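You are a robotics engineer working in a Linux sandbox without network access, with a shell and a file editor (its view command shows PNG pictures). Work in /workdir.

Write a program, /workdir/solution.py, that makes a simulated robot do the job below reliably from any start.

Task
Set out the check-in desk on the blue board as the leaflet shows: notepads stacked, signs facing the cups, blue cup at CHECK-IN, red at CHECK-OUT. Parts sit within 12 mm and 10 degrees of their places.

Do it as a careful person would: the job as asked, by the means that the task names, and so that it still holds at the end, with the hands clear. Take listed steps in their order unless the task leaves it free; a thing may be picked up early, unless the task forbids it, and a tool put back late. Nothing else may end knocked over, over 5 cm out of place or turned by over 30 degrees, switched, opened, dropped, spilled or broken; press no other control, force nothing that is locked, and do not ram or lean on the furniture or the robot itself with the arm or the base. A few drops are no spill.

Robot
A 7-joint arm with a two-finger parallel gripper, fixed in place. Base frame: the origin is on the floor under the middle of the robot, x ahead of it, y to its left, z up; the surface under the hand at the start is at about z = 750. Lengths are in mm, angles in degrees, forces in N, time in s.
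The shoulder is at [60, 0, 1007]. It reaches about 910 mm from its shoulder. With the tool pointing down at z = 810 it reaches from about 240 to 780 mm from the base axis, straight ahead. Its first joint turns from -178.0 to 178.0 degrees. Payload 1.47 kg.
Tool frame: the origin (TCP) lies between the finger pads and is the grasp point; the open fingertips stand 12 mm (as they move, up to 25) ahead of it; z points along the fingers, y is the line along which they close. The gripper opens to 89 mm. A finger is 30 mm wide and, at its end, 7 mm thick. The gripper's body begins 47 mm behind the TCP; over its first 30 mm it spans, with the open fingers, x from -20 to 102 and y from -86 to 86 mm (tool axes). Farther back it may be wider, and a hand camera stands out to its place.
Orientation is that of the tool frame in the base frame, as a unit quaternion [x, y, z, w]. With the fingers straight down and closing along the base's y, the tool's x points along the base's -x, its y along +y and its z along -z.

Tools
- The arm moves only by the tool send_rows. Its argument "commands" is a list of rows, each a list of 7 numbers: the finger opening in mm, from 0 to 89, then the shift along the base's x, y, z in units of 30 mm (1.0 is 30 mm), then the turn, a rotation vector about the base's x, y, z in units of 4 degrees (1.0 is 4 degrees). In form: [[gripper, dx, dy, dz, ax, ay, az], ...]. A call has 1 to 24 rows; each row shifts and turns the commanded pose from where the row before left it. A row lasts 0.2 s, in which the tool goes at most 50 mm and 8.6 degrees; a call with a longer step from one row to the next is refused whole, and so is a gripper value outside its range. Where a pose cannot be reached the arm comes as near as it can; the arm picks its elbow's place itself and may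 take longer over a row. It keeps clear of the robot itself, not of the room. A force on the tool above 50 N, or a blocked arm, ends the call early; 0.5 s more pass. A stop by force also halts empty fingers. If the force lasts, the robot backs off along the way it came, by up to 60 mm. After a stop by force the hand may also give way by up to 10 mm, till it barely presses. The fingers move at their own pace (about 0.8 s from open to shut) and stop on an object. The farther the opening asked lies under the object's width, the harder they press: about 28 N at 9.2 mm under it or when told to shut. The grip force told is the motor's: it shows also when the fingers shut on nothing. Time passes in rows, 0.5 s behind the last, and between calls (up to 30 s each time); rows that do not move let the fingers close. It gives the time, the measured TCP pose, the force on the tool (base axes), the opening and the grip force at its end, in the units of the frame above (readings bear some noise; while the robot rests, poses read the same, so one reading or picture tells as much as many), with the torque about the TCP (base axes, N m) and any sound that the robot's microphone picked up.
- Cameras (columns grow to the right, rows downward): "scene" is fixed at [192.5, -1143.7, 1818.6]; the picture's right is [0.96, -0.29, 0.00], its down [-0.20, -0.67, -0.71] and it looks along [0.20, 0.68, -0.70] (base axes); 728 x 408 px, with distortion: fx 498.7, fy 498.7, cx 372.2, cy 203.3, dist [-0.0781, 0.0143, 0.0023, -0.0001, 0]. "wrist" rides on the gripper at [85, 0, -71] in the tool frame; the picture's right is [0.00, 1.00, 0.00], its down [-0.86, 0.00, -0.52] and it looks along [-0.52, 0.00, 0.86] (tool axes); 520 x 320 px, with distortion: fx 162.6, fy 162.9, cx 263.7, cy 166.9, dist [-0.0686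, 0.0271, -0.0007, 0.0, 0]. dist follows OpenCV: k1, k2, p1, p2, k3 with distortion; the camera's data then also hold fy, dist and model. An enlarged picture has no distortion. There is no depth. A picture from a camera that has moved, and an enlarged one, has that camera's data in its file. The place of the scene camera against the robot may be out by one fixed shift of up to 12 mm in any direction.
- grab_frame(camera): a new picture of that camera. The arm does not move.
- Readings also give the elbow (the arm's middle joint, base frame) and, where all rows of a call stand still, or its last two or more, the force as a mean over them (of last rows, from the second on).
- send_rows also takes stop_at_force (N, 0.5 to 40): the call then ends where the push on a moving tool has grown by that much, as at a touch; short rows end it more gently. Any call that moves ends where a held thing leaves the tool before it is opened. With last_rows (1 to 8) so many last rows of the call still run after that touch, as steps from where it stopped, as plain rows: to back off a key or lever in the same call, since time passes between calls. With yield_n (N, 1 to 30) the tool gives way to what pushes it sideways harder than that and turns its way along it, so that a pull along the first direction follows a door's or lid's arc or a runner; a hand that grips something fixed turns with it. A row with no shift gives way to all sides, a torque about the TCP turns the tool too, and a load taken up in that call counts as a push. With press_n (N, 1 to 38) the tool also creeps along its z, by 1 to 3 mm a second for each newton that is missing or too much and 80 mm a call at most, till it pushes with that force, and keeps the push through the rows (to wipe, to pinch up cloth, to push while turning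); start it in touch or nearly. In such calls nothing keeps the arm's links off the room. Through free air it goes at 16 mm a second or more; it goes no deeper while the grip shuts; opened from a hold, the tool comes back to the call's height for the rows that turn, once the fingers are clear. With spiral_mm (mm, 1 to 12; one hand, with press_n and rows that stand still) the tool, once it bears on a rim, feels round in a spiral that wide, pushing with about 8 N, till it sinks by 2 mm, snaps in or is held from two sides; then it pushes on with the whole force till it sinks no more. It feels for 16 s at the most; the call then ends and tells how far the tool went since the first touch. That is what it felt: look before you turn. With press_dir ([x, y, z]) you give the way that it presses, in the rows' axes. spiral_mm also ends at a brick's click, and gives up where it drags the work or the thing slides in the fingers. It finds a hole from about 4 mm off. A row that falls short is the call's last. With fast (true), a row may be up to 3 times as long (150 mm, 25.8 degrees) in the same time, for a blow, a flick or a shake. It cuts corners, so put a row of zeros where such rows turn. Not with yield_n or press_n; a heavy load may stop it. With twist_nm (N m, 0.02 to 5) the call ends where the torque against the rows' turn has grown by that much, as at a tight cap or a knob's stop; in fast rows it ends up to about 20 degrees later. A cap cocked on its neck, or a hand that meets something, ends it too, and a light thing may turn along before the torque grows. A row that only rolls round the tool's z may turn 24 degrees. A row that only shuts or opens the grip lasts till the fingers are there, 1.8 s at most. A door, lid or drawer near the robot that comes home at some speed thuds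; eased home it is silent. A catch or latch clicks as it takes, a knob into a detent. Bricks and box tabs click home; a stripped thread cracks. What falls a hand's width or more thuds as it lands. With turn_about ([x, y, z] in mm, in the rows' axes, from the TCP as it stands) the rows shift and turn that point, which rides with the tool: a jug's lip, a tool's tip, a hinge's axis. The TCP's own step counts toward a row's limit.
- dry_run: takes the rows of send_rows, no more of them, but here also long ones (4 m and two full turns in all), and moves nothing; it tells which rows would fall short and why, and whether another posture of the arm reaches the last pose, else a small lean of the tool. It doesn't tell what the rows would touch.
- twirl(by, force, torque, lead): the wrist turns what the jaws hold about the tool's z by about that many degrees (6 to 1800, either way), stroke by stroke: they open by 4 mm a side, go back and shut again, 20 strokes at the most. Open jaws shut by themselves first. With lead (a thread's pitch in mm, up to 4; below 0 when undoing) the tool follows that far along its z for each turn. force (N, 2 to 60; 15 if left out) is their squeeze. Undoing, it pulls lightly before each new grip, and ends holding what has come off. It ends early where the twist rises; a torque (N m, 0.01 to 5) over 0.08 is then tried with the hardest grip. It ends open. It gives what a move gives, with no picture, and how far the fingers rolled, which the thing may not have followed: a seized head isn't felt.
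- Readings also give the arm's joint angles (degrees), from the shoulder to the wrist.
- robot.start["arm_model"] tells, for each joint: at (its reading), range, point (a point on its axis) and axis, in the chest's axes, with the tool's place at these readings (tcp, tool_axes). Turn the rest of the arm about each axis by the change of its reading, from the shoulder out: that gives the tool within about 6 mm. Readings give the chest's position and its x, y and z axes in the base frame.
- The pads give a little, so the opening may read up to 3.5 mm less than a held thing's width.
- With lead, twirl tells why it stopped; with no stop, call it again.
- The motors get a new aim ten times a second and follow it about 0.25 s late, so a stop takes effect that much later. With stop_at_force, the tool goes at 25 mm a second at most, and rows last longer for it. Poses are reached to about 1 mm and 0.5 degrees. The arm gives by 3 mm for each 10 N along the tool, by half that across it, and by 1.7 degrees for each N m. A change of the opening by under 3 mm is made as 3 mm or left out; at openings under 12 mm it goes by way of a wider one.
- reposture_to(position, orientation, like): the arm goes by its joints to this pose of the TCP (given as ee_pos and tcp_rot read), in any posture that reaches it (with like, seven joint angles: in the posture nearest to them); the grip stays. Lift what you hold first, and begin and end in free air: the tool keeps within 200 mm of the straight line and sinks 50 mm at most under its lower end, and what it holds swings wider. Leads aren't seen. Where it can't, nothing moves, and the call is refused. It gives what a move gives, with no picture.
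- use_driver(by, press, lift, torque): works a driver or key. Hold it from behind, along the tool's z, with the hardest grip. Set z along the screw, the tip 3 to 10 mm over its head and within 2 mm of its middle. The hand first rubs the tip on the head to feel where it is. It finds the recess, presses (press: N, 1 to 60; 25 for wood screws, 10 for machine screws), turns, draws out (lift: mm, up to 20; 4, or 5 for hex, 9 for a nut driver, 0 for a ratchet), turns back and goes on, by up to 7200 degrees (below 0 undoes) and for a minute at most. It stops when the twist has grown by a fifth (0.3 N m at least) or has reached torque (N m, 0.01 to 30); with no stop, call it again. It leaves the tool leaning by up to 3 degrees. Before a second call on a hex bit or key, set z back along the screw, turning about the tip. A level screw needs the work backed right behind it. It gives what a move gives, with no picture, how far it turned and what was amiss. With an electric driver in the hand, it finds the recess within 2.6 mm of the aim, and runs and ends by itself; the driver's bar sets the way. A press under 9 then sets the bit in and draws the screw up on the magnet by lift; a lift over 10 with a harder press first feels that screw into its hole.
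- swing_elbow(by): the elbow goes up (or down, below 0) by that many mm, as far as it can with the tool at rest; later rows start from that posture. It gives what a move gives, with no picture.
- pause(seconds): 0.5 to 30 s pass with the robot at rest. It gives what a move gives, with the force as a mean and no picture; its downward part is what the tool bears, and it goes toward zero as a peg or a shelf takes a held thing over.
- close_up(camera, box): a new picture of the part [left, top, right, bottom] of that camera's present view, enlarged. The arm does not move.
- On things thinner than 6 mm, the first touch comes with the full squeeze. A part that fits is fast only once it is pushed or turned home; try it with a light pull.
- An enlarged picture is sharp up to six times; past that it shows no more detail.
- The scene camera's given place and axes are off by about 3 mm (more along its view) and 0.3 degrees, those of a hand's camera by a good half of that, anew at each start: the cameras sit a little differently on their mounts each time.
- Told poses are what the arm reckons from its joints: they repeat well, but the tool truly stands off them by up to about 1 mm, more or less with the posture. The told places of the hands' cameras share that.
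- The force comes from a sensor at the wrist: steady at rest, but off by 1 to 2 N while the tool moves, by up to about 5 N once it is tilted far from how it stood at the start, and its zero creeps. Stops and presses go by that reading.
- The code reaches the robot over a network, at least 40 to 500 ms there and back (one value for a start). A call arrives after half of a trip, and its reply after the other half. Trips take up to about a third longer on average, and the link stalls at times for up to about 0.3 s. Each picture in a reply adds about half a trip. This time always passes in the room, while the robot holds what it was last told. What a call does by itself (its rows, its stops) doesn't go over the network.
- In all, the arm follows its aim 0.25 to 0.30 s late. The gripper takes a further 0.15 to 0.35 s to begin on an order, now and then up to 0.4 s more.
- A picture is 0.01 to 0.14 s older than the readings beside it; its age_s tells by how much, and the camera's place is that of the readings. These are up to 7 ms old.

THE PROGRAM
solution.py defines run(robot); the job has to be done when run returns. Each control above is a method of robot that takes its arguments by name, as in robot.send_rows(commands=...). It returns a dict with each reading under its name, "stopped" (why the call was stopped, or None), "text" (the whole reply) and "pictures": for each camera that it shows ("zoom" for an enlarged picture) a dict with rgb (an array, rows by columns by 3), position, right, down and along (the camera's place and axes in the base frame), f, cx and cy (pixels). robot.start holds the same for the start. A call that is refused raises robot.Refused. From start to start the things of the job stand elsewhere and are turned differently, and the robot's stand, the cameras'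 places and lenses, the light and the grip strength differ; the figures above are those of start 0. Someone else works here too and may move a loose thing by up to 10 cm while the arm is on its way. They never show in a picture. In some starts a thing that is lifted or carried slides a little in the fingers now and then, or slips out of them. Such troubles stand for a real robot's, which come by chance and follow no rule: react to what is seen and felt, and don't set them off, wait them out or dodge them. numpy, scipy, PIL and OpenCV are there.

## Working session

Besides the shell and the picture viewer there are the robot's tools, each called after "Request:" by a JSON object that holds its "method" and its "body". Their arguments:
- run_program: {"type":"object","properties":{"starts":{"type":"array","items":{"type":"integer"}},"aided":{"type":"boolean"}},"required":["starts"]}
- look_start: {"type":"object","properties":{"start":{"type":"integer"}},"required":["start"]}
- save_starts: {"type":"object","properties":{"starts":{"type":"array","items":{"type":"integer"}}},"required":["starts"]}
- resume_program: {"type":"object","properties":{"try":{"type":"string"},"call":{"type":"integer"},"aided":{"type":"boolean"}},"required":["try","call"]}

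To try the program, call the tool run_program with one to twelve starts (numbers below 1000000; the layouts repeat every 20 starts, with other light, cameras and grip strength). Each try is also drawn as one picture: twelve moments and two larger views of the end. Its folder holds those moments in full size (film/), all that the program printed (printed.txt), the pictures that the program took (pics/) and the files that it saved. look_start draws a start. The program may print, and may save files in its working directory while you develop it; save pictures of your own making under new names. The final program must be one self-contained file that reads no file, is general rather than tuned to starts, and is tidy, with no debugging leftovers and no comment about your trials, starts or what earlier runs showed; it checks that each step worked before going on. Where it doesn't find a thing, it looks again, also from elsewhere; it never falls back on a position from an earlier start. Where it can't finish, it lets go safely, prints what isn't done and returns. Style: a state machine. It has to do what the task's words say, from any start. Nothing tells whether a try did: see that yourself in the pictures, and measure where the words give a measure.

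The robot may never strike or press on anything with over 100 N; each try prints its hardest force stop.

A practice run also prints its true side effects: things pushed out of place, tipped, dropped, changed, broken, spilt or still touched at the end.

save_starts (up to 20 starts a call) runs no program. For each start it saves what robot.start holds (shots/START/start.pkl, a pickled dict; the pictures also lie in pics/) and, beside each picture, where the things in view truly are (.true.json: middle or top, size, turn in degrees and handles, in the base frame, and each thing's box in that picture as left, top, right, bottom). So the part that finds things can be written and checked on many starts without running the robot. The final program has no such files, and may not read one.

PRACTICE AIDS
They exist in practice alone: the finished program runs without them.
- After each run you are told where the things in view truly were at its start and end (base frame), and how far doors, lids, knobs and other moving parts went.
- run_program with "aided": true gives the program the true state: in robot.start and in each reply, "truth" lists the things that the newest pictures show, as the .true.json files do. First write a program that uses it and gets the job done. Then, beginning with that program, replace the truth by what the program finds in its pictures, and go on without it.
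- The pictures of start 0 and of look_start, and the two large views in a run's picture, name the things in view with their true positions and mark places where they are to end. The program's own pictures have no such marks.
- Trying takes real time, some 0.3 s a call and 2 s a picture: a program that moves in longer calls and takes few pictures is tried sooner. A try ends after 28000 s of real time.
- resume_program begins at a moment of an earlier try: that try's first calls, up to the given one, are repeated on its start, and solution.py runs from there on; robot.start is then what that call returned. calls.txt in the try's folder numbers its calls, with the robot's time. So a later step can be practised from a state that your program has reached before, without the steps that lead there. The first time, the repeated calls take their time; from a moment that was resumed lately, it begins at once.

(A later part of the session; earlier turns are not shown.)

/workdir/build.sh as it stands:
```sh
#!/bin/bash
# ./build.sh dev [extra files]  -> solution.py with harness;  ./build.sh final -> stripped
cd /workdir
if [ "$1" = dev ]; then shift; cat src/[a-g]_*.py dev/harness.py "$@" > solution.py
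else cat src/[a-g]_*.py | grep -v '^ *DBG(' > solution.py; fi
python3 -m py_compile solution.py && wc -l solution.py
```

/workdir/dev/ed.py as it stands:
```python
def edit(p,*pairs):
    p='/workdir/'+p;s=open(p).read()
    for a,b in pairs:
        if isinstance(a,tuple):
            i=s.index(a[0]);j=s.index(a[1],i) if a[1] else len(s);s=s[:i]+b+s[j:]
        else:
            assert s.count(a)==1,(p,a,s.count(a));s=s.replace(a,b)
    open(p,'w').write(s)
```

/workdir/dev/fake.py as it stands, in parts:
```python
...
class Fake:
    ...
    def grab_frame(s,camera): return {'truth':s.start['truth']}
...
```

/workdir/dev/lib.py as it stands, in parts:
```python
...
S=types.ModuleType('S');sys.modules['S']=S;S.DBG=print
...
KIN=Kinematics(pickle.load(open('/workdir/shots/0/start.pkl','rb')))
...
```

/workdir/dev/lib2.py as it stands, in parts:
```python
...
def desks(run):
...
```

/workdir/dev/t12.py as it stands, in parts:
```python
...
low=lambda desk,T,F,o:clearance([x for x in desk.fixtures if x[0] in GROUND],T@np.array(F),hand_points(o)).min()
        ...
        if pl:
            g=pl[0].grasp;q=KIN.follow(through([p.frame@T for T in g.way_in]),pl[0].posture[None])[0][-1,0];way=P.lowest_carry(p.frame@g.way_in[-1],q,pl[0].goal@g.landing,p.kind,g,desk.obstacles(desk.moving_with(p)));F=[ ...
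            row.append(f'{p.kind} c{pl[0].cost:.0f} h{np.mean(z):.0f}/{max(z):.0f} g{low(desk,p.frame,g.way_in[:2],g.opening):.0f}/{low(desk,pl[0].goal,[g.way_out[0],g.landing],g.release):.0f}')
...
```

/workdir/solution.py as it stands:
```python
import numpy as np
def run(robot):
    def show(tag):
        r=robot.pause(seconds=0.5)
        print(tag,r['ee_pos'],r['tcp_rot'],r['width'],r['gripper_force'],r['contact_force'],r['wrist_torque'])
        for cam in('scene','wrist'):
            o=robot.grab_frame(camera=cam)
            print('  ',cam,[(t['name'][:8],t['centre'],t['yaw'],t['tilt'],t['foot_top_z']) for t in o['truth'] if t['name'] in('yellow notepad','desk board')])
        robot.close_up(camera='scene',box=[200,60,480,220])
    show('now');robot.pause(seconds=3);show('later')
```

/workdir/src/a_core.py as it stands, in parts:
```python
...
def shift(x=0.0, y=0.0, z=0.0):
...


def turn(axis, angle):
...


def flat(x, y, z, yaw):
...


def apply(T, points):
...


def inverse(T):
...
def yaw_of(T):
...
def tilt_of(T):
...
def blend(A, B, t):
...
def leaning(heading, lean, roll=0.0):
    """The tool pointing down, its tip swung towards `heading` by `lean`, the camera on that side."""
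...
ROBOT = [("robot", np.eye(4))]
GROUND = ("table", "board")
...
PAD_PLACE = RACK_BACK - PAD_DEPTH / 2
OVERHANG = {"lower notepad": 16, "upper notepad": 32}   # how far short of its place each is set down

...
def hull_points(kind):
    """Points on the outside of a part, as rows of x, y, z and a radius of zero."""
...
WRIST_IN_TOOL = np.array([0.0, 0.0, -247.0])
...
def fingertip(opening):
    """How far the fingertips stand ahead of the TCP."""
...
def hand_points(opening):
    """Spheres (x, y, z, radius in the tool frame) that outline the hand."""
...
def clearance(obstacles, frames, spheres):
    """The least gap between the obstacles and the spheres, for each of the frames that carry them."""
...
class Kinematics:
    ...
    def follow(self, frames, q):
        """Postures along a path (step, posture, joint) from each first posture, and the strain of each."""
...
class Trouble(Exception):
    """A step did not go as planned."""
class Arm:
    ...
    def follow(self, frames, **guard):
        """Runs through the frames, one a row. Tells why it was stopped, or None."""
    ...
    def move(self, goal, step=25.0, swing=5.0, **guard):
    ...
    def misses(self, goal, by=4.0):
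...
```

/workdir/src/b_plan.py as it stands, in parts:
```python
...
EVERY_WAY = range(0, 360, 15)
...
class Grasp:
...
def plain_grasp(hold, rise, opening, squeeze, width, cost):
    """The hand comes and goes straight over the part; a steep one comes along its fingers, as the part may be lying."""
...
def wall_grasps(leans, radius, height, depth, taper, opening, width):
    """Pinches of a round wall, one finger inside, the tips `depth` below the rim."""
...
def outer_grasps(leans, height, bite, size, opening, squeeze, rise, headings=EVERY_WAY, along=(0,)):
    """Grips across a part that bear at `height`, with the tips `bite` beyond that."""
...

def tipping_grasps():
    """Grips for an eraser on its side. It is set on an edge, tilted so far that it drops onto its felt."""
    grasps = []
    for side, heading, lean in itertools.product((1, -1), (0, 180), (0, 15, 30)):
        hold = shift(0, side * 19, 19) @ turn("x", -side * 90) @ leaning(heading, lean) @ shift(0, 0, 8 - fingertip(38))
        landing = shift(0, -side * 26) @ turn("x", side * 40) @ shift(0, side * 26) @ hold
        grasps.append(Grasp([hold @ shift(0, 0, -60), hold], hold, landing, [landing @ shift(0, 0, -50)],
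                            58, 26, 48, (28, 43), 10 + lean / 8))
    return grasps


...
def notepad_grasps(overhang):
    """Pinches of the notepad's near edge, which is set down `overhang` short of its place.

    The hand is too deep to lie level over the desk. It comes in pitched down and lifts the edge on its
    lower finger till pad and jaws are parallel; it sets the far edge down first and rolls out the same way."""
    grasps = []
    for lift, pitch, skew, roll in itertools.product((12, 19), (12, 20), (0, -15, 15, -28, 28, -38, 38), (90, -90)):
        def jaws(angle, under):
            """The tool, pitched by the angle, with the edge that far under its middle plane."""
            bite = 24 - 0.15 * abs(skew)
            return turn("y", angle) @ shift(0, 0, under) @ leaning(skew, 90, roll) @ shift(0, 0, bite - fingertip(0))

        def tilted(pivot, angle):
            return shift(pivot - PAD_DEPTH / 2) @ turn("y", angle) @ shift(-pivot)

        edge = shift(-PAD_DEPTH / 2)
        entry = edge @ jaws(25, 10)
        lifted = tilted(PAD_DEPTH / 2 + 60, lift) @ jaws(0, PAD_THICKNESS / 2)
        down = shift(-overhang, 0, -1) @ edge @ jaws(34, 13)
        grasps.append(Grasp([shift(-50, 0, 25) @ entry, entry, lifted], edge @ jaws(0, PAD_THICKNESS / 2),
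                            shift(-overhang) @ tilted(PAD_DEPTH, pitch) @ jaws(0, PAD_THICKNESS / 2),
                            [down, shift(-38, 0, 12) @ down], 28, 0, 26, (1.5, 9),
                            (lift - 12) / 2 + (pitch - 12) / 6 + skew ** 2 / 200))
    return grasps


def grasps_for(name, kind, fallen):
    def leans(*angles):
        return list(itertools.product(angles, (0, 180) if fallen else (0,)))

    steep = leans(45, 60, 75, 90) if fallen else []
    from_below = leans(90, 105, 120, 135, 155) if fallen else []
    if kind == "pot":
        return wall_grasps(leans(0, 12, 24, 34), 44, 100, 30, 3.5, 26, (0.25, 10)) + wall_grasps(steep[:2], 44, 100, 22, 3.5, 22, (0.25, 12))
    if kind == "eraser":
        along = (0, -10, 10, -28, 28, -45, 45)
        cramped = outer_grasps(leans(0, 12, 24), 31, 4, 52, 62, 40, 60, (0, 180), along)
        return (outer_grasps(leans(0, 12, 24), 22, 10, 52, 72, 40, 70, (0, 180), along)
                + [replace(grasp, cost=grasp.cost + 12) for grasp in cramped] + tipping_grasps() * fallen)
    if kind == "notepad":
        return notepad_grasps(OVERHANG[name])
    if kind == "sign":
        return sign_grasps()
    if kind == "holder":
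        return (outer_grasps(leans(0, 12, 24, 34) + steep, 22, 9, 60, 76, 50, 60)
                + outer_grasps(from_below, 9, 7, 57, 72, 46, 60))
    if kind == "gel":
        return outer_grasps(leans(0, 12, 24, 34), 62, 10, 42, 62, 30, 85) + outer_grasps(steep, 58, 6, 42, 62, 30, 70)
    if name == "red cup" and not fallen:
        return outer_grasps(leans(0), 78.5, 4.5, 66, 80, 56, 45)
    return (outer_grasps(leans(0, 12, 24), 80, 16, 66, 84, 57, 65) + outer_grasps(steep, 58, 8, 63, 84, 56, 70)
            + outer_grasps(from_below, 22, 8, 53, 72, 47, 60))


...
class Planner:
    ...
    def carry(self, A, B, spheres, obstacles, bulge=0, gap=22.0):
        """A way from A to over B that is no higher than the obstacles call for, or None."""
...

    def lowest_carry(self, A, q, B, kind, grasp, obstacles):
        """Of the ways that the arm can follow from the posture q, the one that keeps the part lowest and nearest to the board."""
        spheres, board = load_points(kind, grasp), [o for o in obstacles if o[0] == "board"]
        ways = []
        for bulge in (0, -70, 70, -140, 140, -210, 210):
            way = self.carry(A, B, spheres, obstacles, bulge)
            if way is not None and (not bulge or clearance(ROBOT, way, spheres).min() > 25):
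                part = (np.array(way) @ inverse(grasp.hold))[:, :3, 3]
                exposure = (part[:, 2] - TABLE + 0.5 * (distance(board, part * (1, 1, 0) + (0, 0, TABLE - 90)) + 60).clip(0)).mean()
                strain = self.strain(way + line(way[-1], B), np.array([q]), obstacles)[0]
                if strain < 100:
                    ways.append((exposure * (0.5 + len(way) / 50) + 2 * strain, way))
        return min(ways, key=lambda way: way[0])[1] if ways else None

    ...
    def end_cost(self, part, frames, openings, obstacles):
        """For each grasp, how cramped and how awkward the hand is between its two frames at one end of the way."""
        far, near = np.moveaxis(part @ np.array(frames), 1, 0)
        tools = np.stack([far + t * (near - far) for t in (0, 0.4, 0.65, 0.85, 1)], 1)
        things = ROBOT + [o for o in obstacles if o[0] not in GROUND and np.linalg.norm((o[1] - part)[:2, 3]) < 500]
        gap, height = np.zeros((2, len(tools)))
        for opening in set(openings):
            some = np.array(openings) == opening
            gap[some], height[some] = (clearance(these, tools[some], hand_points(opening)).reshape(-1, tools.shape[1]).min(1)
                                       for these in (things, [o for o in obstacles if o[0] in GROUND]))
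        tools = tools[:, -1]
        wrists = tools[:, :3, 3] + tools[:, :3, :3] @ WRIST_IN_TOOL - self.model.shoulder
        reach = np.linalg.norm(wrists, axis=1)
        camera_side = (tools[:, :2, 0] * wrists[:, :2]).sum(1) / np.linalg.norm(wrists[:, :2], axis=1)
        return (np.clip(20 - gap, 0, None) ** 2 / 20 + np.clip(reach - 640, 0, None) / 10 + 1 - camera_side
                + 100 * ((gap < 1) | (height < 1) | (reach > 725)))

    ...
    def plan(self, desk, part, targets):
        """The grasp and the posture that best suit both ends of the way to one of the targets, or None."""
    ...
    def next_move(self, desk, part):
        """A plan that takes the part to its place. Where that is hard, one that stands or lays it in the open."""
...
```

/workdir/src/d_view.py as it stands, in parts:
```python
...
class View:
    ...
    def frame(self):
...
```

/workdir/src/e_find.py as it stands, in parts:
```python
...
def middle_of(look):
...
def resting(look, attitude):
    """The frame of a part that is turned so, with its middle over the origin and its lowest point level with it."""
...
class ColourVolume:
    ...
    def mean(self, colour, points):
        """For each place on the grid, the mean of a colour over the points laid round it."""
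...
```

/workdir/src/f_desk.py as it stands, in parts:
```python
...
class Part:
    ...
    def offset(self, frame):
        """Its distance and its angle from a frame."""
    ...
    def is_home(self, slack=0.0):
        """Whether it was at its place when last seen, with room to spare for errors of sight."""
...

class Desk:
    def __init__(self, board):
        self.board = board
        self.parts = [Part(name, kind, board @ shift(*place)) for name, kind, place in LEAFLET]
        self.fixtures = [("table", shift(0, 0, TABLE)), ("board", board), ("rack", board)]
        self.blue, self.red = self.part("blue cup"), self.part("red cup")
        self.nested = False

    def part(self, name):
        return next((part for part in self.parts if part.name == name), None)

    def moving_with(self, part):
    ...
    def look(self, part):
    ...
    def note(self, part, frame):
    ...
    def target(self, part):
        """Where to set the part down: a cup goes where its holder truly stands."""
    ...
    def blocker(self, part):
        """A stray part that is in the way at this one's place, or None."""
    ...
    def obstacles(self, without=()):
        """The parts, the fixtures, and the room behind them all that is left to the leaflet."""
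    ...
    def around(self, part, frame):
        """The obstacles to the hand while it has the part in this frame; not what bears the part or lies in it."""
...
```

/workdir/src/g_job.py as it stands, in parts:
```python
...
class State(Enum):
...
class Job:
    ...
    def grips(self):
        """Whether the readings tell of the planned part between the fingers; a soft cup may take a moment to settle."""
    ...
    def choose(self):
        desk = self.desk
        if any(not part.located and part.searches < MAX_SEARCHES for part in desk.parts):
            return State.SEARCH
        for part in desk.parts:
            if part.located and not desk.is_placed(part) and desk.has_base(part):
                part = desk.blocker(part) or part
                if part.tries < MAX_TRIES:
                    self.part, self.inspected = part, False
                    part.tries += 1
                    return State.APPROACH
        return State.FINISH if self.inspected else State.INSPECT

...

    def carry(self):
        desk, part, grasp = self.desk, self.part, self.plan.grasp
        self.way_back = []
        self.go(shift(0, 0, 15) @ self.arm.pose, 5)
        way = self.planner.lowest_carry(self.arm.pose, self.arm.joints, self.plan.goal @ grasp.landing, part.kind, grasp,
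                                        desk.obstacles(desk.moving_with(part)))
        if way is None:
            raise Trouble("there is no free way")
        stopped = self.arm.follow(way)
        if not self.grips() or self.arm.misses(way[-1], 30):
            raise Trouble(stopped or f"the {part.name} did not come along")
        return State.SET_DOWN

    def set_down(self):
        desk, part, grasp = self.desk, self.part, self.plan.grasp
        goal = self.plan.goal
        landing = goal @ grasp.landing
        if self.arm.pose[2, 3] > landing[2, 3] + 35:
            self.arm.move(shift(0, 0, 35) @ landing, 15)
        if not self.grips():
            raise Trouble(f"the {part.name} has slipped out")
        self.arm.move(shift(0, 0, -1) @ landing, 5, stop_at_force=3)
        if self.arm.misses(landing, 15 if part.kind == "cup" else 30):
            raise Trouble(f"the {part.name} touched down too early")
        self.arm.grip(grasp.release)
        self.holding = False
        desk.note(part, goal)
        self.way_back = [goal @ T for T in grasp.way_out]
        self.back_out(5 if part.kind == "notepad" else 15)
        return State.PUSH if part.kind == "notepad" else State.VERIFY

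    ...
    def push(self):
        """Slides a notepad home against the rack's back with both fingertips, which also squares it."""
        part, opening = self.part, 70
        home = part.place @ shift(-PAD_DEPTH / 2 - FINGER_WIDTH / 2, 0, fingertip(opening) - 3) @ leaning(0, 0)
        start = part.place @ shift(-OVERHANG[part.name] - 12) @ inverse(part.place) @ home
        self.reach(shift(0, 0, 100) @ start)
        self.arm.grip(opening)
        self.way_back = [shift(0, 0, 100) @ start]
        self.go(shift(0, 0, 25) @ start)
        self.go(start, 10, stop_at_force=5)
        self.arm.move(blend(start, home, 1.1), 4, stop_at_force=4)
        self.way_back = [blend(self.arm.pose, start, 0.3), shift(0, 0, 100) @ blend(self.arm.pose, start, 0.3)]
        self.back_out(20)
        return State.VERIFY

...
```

View /workdir/dev/m.png

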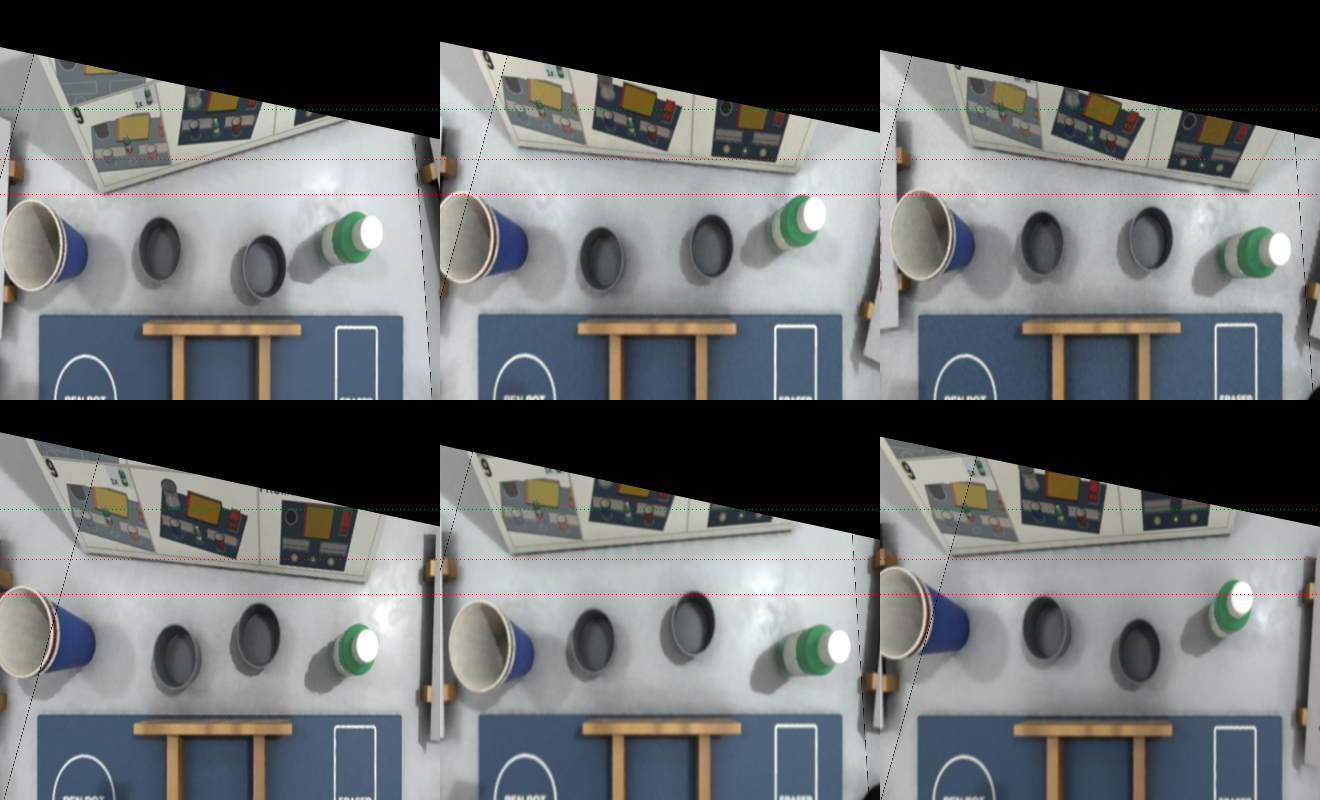

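```bash
cd /workdir && cat > dev/mc.py <<'EOF'
"""python3 mc.py moved|fallen seed n [kinds] : planner coverage"""
from lib2 import *
import copy
S.DBG=lambda *a:None
P=Planner(KIN)
mode,seed,n=sys.argv[1],int(sys.argv[2]),int(sys.argv[3]);kinds=sys.argv[4].split(',') if len(sys.argv)>4 else None
RUNS=[os.path.basename(d) for d in sorted(glob.glob('/workdir/runs/02[03]_start*'))]
def fresh(run,name,rng):
    d=desks(run)[0][1]
    if not all(p.located for p in d.parts): return None
    d.fixtures=[f for f in d.fixtures if f[0]!='leaflet']
    leaf=flat(rng.uniform(800,815),d.board[1,3]+rng.uniform(-25,25),750,rng.uniform(-11,11))
    if hasattr(d,'leaflet'): d.leaflet=leaf
    for p in d.parts:
        if p.name==name: return d,p,leaf
        d.note(p,d.target(p));p.taken=True
        if p is d.red: d.nested=False
def free(d,p,T,leaf,gap):
    hull=hull_points(p.kind)
    if (apply(inverse(leaf),apply(T,hull[:,:3]))@[1,0,-0.5]).max()>-gap: return False
    th=[o for o in d.obstacles(d.moving_with(p)) if o[0] not in GROUND+('screen','leaflet')]
    return clearance(th,T,hull)[0]>gap
def ground(d,p,T):
    b=apply(inverse(d.board),apply(T,hull_points(p.kind)[:,:3]))
    return 756 if (np.abs(b[:,:2])<(200,270)).all(1).mean()>0.3 else 750
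def sample(i):
    rng=np.random.default_rng([seed,i])
    names=[n for n,k,_ in LEAFLET if k not in('notepad','sign') and not(mode=='moved' and n=='red cup') and (not kinds or k in kinds)]
    name=names[rng.integers(len(names))]
    while True:
        run=RUNS[rng.integers(len(RUNS))];r=fresh(run,name,rng)
        if r: break
    d,p,leaf=r
    for _ in range(500):
        if mode=='moved':
            a,l=rng.uniform(0,2*np.pi),rng.uniform(40,100);T=shift(l*np.cos(a),l*np.sin(a))@p.frame;T[2,3]=ground(d,p,T)
            if free(d,p,T,leaf,6): break
        else:
            if p is d.red: d.nested=False
            xy=(p.frame+(p.place-p.frame)*rng.uniform(0,1))[:2,3]+rng.normal(0,45,2)
            att=turn('z',rng.uniform(0,360))@(turn('y',{'cup':82.5,'holder':85.5,'pot':86,'gel':90}[p.kind]) if p.kind in ROUND else turn('x',rng.choice([0,90,-90])))
            T=shift(*xy,750)@resting(d.look(p),att);T[2,3]+=ground(d,p,T)-750
            if xy[0]>250 and free(d,p,T,leaf,0): break
    p.taken=mode!='moved';d.note(p,T)
    return run,d,p,leaf
def chain(d,p):
    steps=[]
    for k in range(5):
        q=d.blocker(p) or p
        pl=P.next_move(d,q)
        if not pl: return False,steps
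        steps.append((round(pl.cost),round(tilt_of(pl.goal))));d.note(q,pl.goal)
        if p.is_home(): return True,steps
    return False,steps
if __name__=='__main__':
    bad=0;only=[int(x) for x in sys.argv[5].split(',')] if len(sys.argv)>5 else range(n);stat={}
    for i in only:
        run,d,p,leaf=sample(i);T=p.frame.copy();t0=time.time();ok,steps=chain(d,p)
        s=stat.setdefault(p.kind,[0,0]);s[0]+=not ok;s[1]+=1
        if not ok or len(only)<n: print(i,run[-3:],p.name,'ok' if ok else 'FAIL',apply(inverse(d.board),apply(T,middle_of(d.look(p)))).round(),'y0',round(d.board[1,3]),'tilt',round(tilt_of(T)),'axis',round(np.degrees(np.arctan2(T[1,2],T[0,2]))),steps,round(time.time()-t0),flush=True)
    print(mode,stat)
EOF
cd dev && export OMP_NUM_THREADS=1 && (timeout 570 python3 mc.py moved 1 200 > /tmp/m1.txt 2>&1 & timeout 570 python3 mc.py fallen 1 90 > /tmp/m2.txt 2>&1; wait); cat /tmp/m1.txt /tmp/m2.txt
```

```text
28 125 CHECK-OUT holder FAIL [ 307. -131.    9.] y0 -100 tilt 0 axis 91 [] 0
103 121 CHECK-OUT holder FAIL [ 330. -111.    9.] y0 -51 tilt 0 axis -24 [] 0
112 121 CHECK-IN holder FAIL [319. 100.   9.] y0 -51 tilt 0 axis 8 [] 0
moved {'holder': [3, 68], 'cup': [0, 27], 'pot': [0, 42], 'eraser': [0, 25], 'gel': [0, 38]}
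13 130 eraser FAIL [ -1. 389.  12.] y0 -101 tilt 0 axis 0 [] 0
18 112 CHECK-OUT holder FAIL [  46. -142.   29.] y0 -200 tilt 86 axis 12 [] 7
24 118 pen pot FAIL [ 113. -352.   36.] y0 -1 tilt 86 axis -32 [] 4
25 121 CHECK-OUT holder FAIL [ 189. -151.   29.] y0 -51 tilt 86 axis -87 [] 7
29 130 eraser FAIL [114. 134.  26.] y0 -101 tilt 90 axis 88 [] 0
```

```bash
cd /workdir && cat > dev/t41.py <<'EOF'
from lib2 import *
P=Planner(KIN)
S.DBG=lambda *a:None
def why(desk,p):
    G=grasps_for(p.name,p.kind,p.fallen);src=p.frame
    obs=desk.around(p,src);R={}
    for g in G:
        far,near=src@g.way_in[0],src@g.way_in[1]
        if near[2,2]>0.1: continue
        tools=[far+t*(near-far) for t in (0,.4,.65,.85,1)];bad=[]
        for o in obs+ROBOT:
            if clearance([o],tools,hand_points(g.opening)).min()<1: bad.append(o[0])
        w=apply(near,WRIST_IN_TOOL)-KIN.shoulder
        if np.linalg.norm(w)>725: bad.append('reach')
        k=tuple(sorted(set(bad)));R[k]=R.get(k,0)+1
    print(p.name,apply(inverse(desk.board),p.frame[:3,3]).round(),round(tilt_of(p.frame)),p.frame[:3,2].round(2),round(yaw_of(p.frame)),sorted(R.items(),key=lambda x:(len(x[0]),-x[1]))[:9])
if __name__=='__main__':
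  for run,name in(('023_start123','hand gel'),('023_start129','CHECK-IN sign'),('023_start131','CHECK-IN holder'),('023_start131','red cup')):
    tag,desk,st=[x for x in desks(run) if x[0]=='APPROACH '+name][-1]
    why(desk,desk.part(name))
EOF
cd dev && python3 t41.py; cd ..; python3 - <<'EOF'
import cv2,numpy as np,glob
ims=[cv2.imread(f'runs/023_start{s}/film.png') for s in (123,129,131)]
print(ims[0].shape)
cv2.imwrite('dev/m.png',np.hstack([np.clip(i[620:980,80:520]*1.4,0,255).astype(np.uint8) for i in ims]))
EOF
```

```text
hand gel [ 247. -128.   16.] 91 [-0.13  0.99 -0.01] -169 [(('rack',), 12), (('table',), 6), (('reach',), 2), (('notepad', 'rack'), 8), (('rack', 'table'), 3), (('reach', 'screen', 'table'), 33), (('notepad', 'rack', 'table'), 4), (('board', 'rack', 'table'), 3), (('board', 'notepad', 'rack', 'table'), 35)]
CHECK-IN sign [312. -14.   9.] 16 [ 0.27 -0.03  0.96] 174 [(('screen',), 65), (('reach', 'screen'), 140), (('gel', 'reach', 'screen'), 4), (('cup', 'reach', 'screen'), 1)]
CHECK-IN holder [304. 134.  -6.] 0 [0. 0. 1.] 0 [(('screen',), 29), (('cup',), 5), (('cup', 'screen'), 30), (('reach', 'screen'), 15), (('cup', 'reach', 'screen'), 17)]
red cup [235. 128.  14.] 83 [ 0.11 -0.99  0.12] -56 [(('notepad', 'rack'), 20), (('holder', 'rack'), 3), (('gel', 'table'), 2), (('reach', 'screen', 'table'), 32), (('gel', 'screen', 'table'), 8), (('board', 'notepad', 'rack'), 4), (('board', 'pot', 'table'), 4), (('gel', 'notepad', 'rack'), 3), (('rack', 'reach', 'screen'), 3)]
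(1000, 1280, 3)
```

View /workdir/dev/m.png

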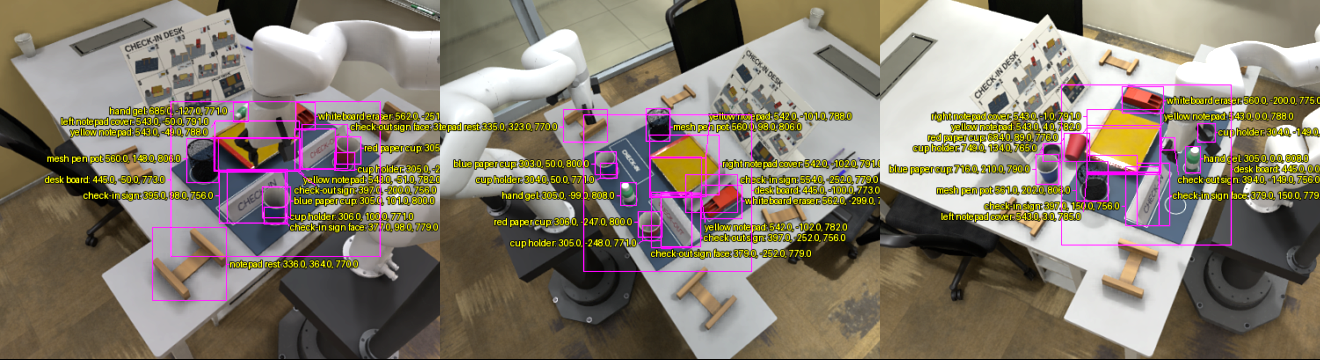

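```bash
cd /workdir && cp -r src old/src_1230
cat > /tmp/e.py <<'EOF'
import sys;sys.path.insert(0,'dev')
from ed import edit
edit('src/a_core.py',
('OVERHANG = {"lower notepad": 16, "upper notepad": 32}','OVERHANG = {"lower notepad": 26, "upper notepad": 42}'))
edit('src/b_plan.py',
('''            bite = 24 - 0.15 * abs(skew)
            return turn("y", angle) @ shift(0, 0, under) @ leaning(skew, 90, roll) @ shift(0, 0, bite - fingertip(0))''',
'''            return turn("y", angle) @ shift(0, 0, under) @ leaning(skew, 90, roll) @ shift(0, 0, 32 - fingertip(0))'''),
('entry = edge @ jaws(25, 10)','entry = edge @ jaws(25, 12.5)'),
('down = shift(-overhang, 0, -1) @ edge @ jaws(34, 13)','down = shift(-overhang, 0, 6) @ edge @ jaws(34, 16)'),
('[shift(-50, 0, 25) @ entry, entry, lifted]','[shift(-58, 0, 28) @ entry, entry, lifted]'),
('[down, shift(-38, 0, 12) @ down], 28, 0, 26, (1.5, 9),','[down, shift(-14) @ down, shift(-50, 0, 12) @ down], 33, 0, 32, (1.5, 9),'),
('''def tipping_grasps():''','''def end_grasps():
    """Grips for a lying holder, from its rim to its floor."""
    return [plain_grasp(turn("z", heading) @ shift(14, 0, 15.5) @ turn("y", 90) @ leaning(side, lean) @ shift(0, 0, -fingertip(31)),
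                        55, 44, 21, (27, 36), 8 + lean / 8)
            for heading, side, lean in itertools.product(EVERY_WAY, (90, -90), (0, 20))]


def dearer(grasps, cost):
    return [replace(grasp, cost=grasp.cost + cost) for grasp in grasps]


def with_narrow(grasps, opening):
    """The grasps, and each once more for a cramped spot, with the jaws only just wide enough."""
    return grasps + dearer([replace(grasp, opening=opening) for grasp in grasps], 10)


def tipping_grasps():'''),
('''        return wall_grasps(leans(0, 12, 24, 34), 44, 100, 30, 3.5, 26, (0.25, 10)) + wall_grasps(steep[:2], 44, 100, 22, 3.5, 22, (0.25, 12))
''','''        return (wall_grasps(leans(0, 12, 24, 34), 44, 100, 30, 3.5, 26, (0.25, 10))
                + wall_grasps(steep[:2], 44, 100, 22, 3.5, 22, (0.25, 12))
                + dearer(outer_grasps(steep[2:] + from_below, 16, 7, 80, 89, 68, 70), 10))
'''),
('''                + [replace(grasp, cost=grasp.cost + 12) for grasp in cramped] + tipping_grasps() * fallen)''',
'''                + dearer(cramped, 12) + with_narrow(tipping_grasps(), 46) * fallen)'''),
('''        return (outer_grasps(leans(0, 12, 24, 34) + steep, 22, 9, 60, 76, 50, 60)
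                + outer_grasps(from_below, 9, 7, 57, 72, 46, 60))''',
'''        return (with_narrow(outer_grasps(leans(0, 12, 24, 34) + steep, 22, 9, 60, 76, 50, 60)
                            + outer_grasps(from_below, 9, 7, 57, 72, 46, 60), 67)
                + dearer(wall_grasps(leans(0, 12, 24, 34) + steep[:2], 29, 31, 18, 4.5, 20, (0.25, 10)), 10) + end_grasps() * fallen)'''),
('''        return outer_grasps(leans(0, 12, 24, 34), 62, 10, 42, 62, 30, 85) + outer_grasps(steep, 58, 6, 42, 62, 30, 70)''',
'''        return (with_narrow(outer_grasps(leans(0, 12, 24, 34), 62, 10, 42, 62, 30, 85)
                            + outer_grasps(steep, 58, 6, 42, 62, 30, 70) + outer_grasps(from_below[:8], 25, 6, 42, 62, 30, 70), 49)
                + dearer(outer_grasps(leans(0, 12, 24, 34) + steep, 96, 7, 25, 36, 14, 60), 14))'''),
('''    return (outer_grasps(leans(0, 12, 24), 80, 16, 66, 84, 57, 65) + outer_grasps(steep, 58, 8, 63, 84, 56, 70)
            + outer_grasps(from_below, 22, 8, 53, 72, 47, 60))''',
'''    return (with_narrow(outer_grasps(leans(0, 12, 24), 80, 16, 66, 84, 57, 65), 78)
            + with_narrow(outer_grasps(steep, 58, 8, 63, 84, 56, 70), 74)
            + with_narrow(outer_grasps(from_below, 22, 8, 53, 72, 47, 60), 63))'''),
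('''    def lowest_carry(self, A, q, B, kind, grasp, obstacles):''','''    def lowest_carry(self, A, q, B, kind, grasp, obstacles, gap):'''),
('way = self.carry(A, B, spheres, obstacles, bulge)','way = self.carry(A, B, spheres, obstacles, bulge, gap)'),
('''        things = ROBOT + [o for o in obstacles if o[0] not in GROUND and np.linalg.norm((o[1] - part)[:2, 3]) < 500]
        gap, height = np.zeros((2, len(tools)))
        for opening in set(openings):
            some = np.array(openings) == opening
            gap[some], height[some] = (clearance(these, tools[some], hand_points(opening)).reshape(-1, tools.shape[1]).min(1)
                                       for these in (things, [o for o in obstacles if o[0] in GROUND]))
        tools = tools[:, -1]
        wrists = tools[:, :3, 3] + tools[:, :3, :3] @ WRIST_IN_TOOL - self.model.shoulder
        reach = np.linalg.norm(wrists, axis=1)
        camera_side = (tools[:, :2, 0] * wrists[:, :2]).sum(1) / np.linalg.norm(wrists[:, :2], axis=1)
        return (np.clip(20 - gap, 0, None) ** 2 / 20 + np.clip(reach - 640, 0, None) / 10 + 1 - camera_side
                + 100 * ((gap < 1) | (height < 1) | (reach > 725)))''',
'''        wrists = near[:, :3, 3] + near[:, :3, :3] @ WRIST_IN_TOOL - self.model.shoulder
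        reach = np.linalg.norm(wrists, axis=1)
        camera_side = (near[:, :2, 0] * wrists[:, :2]).sum(1) / np.linalg.norm(wrists[:, :2], axis=1)
        ground = [o for o in obstacles if o[0] in GROUND]
        things = ROBOT + [o for o in obstacles if o[0] not in GROUND and np.linalg.norm((o[1] - part)[:2, 3]) < 500]
        gap, free = np.zeros(len(tools)), (reach < 725) & (near[:, 2, 2] < 0.1)
        for these, opening in itertools.product((ground, things), set(openings)):
            some = free & (np.array(openings) == opening)
            gap[some] = clearance(these, tools[some], hand_points(opening)).reshape(-1, tools.shape[1]).min(1)
            free[some] = gap[some] > 1
        return np.clip(20 - gap, 0, None) ** 2 / 20 + np.clip(reach - 640, 0, None) / 10 + 1 - camera_side + 100 * ~free'''),
)
edit('src/g_job.py',
('''        way = self.planner.lowest_carry(self.arm.pose, self.arm.joints, self.plan.goal @ grasp.landing, part.kind, grasp,
                                        desk.obstacles(desk.moving_with(part)))
        if way is None:
            raise Trouble("there is no free way")
        stopped = self.arm.follow(way)
        if not self.grips() or self.arm.misses(way[-1], 30):
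            raise Trouble(stopped or f"the {part.name} did not come along")
        return State.SET_DOWN
''','''        for gap in (12 if part is desk.red else 22, 70, 120):
            way = self.planner.lowest_carry(self.arm.pose, self.arm.joints, self.plan.goal @ grasp.landing, part.kind, grasp,
                                            desk.obstacles(desk.moving_with(part)), gap)
            if way is None:
                raise Trouble("there is no free way")
            felt = sum(np.linalg.norm((T - way[-1])[:2, 3]) < 200 for T in way[1:]) if part.kind == "notepad" else 0
            stopped = self.arm.follow(way[:len(way) - felt]) or felt and self.arm.follow(way[-felt:], stop_at_force=5)
            if not self.grips():
                raise Trouble(stopped or f"the {part.name} did not come along")
            if not self.arm.misses(way[-1], 10 if stopped else 30):
                return State.SET_DOWN
        raise Trouble(stopped or "a pose is out of reach")
'''),
('''    def carry(self):
''','''    def carry(self):
        """Keeps the part low. A notepad may sag, so its way to the rack is felt, and taken higher after a touch."""
'''),
('''        desk.note(part, goal)
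        self.way_back = [goal''','''        desk.note(part, goal @ shift(-OVERHANG.get(part.name, 0)))
        self.way_back = [goal'''),
('''        start = part.place @ shift(-OVERHANG[part.name] - 12) @ inverse(part.place) @ home
''','''        short = -(inverse(part.place) @ part.frame)[0, 3]
        start = part.place @ shift(-short - 25) @ inverse(part.place) @ home
'''),
('''        self.arm.move(blend(start, home, 1.1), 4, stop_at_force=4)
''','''        self.arm.move(blend(start, home, 1.1), 4, stop_at_force=4)
        self.desk.note(part, part.place)
'''),
('''                    return State.APPROACH
''','''                    return State.PUSH if part.needs_a_push() else State.APPROACH
'''),
)
edit('src/f_desk.py',
('''

class Desk:''','''
    def needs_a_push(self):
        """Whether it is a notepad that lies on the rack, in line with its place."""
        x, y, z = (inverse(self.place) @ self.frame)[:3, 3]
        return self.kind == "notepad" and x > -90 and abs(y) < 30 and abs(z) < 10 and self.offset(self.place)[1] < 25


class Desk:'''))
EOF
python3 /tmp/e.py && cd dev && sed -i 's/desk.obstacles(desk.moving_with(p)));F=/desk.obstacles(desk.moving_with(p)),22);F=/' t12.py && export OMP_NUM_THREADS=1 && (python3 t12.py 0 7 > /tmp/a.txt & python3 t12.py 1 7 > /tmp/b.txt; wait); cat /tmp/a.txt /tmp/b.txt | sed 's/ h[0-9]*\/[0-9]*//g'
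```

```text
010_start1 pot c0 g69/69 | eraser c1 g16/16 | notepad c11 g5/5 | notepad c8 g5/10 | sign c14 g56/15 | sign c10 g40/15 | holder c10 g14/14 | holder c4 g17/17 | cup c7 g67/71 | cup c1 g90/82 | gel c6 g53/55
010_start19 pot c0 g69/69 | eraser c0 g16/16 | notepad c10 g5/5 | notepad c12 g3/10 | sign c9 g40/15 | sign c12 g40/15 | holder c7 g14/14 | holder c2 g17/17 | cup c7 g64/68 | cup c0 g90/82 | gel c23 g52/52
011_start3 pot c0 g69/69 | eraser c1 g16/16 | notepad c11 g5/5 | notepad c8 g5/10 | sign c10 g40/15 | sign c11 g40/15 | holder c4 g17/17 | holder c5 g14/14 | cup c5 g69/73 | cup c1 g90/82 | gel c14 g52/52
011_start4 pot c0 g65/69 | eraser c1 g16/16 | notepad c12 g5/5 | notepad c6 g6/11 | sign c19 g56/15 | sign c9 g40/15 | holder c7 g17/17 | holder c5 g14/14 | cup c6 g69/73 | cup c2 g90/82 | gel c9 g52/52
011_start6 pot c0 g69/69 | eraser c0 g16/16 | notepad c11 g5/5 | notepad c6 g6/11 | sign c17 g56/15 | sign c8 g40/15 | holder c7 g17/17 | holder c3 g14/14 | cup c5 g69/73 | cup c2 g90/82 | gel c10 g48/49
011_start8 pot c0 g69/69 | eraser c0 g16/16 | notepad c11 g5/5 | notepad c6 g6/11 | sign c17 g56/15 | sign c8 g34/15 | holder c9 g17/17 | holder c3 g14/14 | cup c6 g69/73 | cup c2 g90/82 | gel c8 g49/49
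010_start12 pot c2 g63/66 | eraser c1 g16/16 | notepad c20 g3/4 | notepad c2 g7/11 | sign c32 g55/15 | sign c5 g43/17 | holder c10 g17/17 | holder c6 g11/11 | cup c8 g67/71 | cup c2 g90/82 | gel c8 g48/48
010_start2 pot c0 g69/69 | eraser c1 g16/16 | notepad c11 g5/5 | notepad c9 g5/10 | sign c13 g40/15 | sign c9 g40/15 | holder c4 g17/17 | holder c5 g14/14 | cup c6 g67/71 | cup c1 g90/82 | gel c8 g52/52
011_start32 pot c2 g63/66 | eraser c1 g16/16 | notepad c20 g3/4 | notepad c2 g7/11 | sign c32 g55/15 | sign c5 g43/17 | holder c10 g17/17 | holder c6 g11/11 | cup c8 g67/71 | cup c2 g90/82 | gel c8 g48/48
011_start5 pot c0 g63/69 | eraser c0 g16/16 | notepad c11 g5/5 | notepad c6 g6/11 | sign c14 g40/15 | sign c9 g40/15 | holder c5 g17/17 | holder c2 g14/14 | cup c8 g67/71 | cup c2 g90/82 | gel c10 g49/49
011_start7 pot c0 g68/69 | eraser c1 g16/16 | notepad c11 g5/5 | notepad c6 g6/11 | sign c17 g56/15 | sign c8 g40/15 | holder c12 g17/17 | holder c2 g14/14 | cup c7 g69/73 | cup c2 g90/82 | gel c8 g49/49
011_start9 pot c0 g69/69 | eraser c1 g16/16 | notepad c11 g5/5 | notepad c7 g6/11 | sign c15 g40/15 | sign c8 g40/15 | holder c7 g17/17 | holder c2 g14/14 | cup c6 g69/73 | cup c2 g90/82 | gel c9 g52/52
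```

```bash
cd /workdir && cat > dev/x5.py <<'EOF'

# ---- practice only: stop after the notepads, print where they truly lie ----
def _pads(job,tag):
    o=job.robot.r.grab_frame(camera='scene')
    print('PADS',tag,job.part.name,job.arm.reading['ee_pos'],[(t['centre'],t['yaw'],t['tilt']) for t in o['truth'] if t['name']=='yellow notepad' and abs(t['centre'][1]-job.desk.board[1,3])<60])
def _wrap(name):
    f=getattr(Job,name)
    def g(job):
        if job.part.kind=='notepad': _pads(job,name)
        out=f(job)
        return State.FINISH if name=='verify' and job.part.name=='upper notepad' else out
    setattr(Job,name,g)
for _n in('set_down','push','verify'): _wrap(_n)
def PREPARE(job):
    for n in('pen pot','eraser'): LEAFLET.append(LEAFLET.pop(0))
EOF
sed -i 's/    return clearance(th,T,hull)\[0\]>gap/    return clearance(th,[shift(0,0,z)@T for z in(0,15,30,60)],hull).min()>gap/' dev/mc.py; ./build.sh dev dev/x5.py; cd dev; OMP_NUM_THREADS=1 nohup nice python3 mc.py fallen 1 150 > /tmp/m2.txt 2>&1 &
```

```text
2008 solution.py
```

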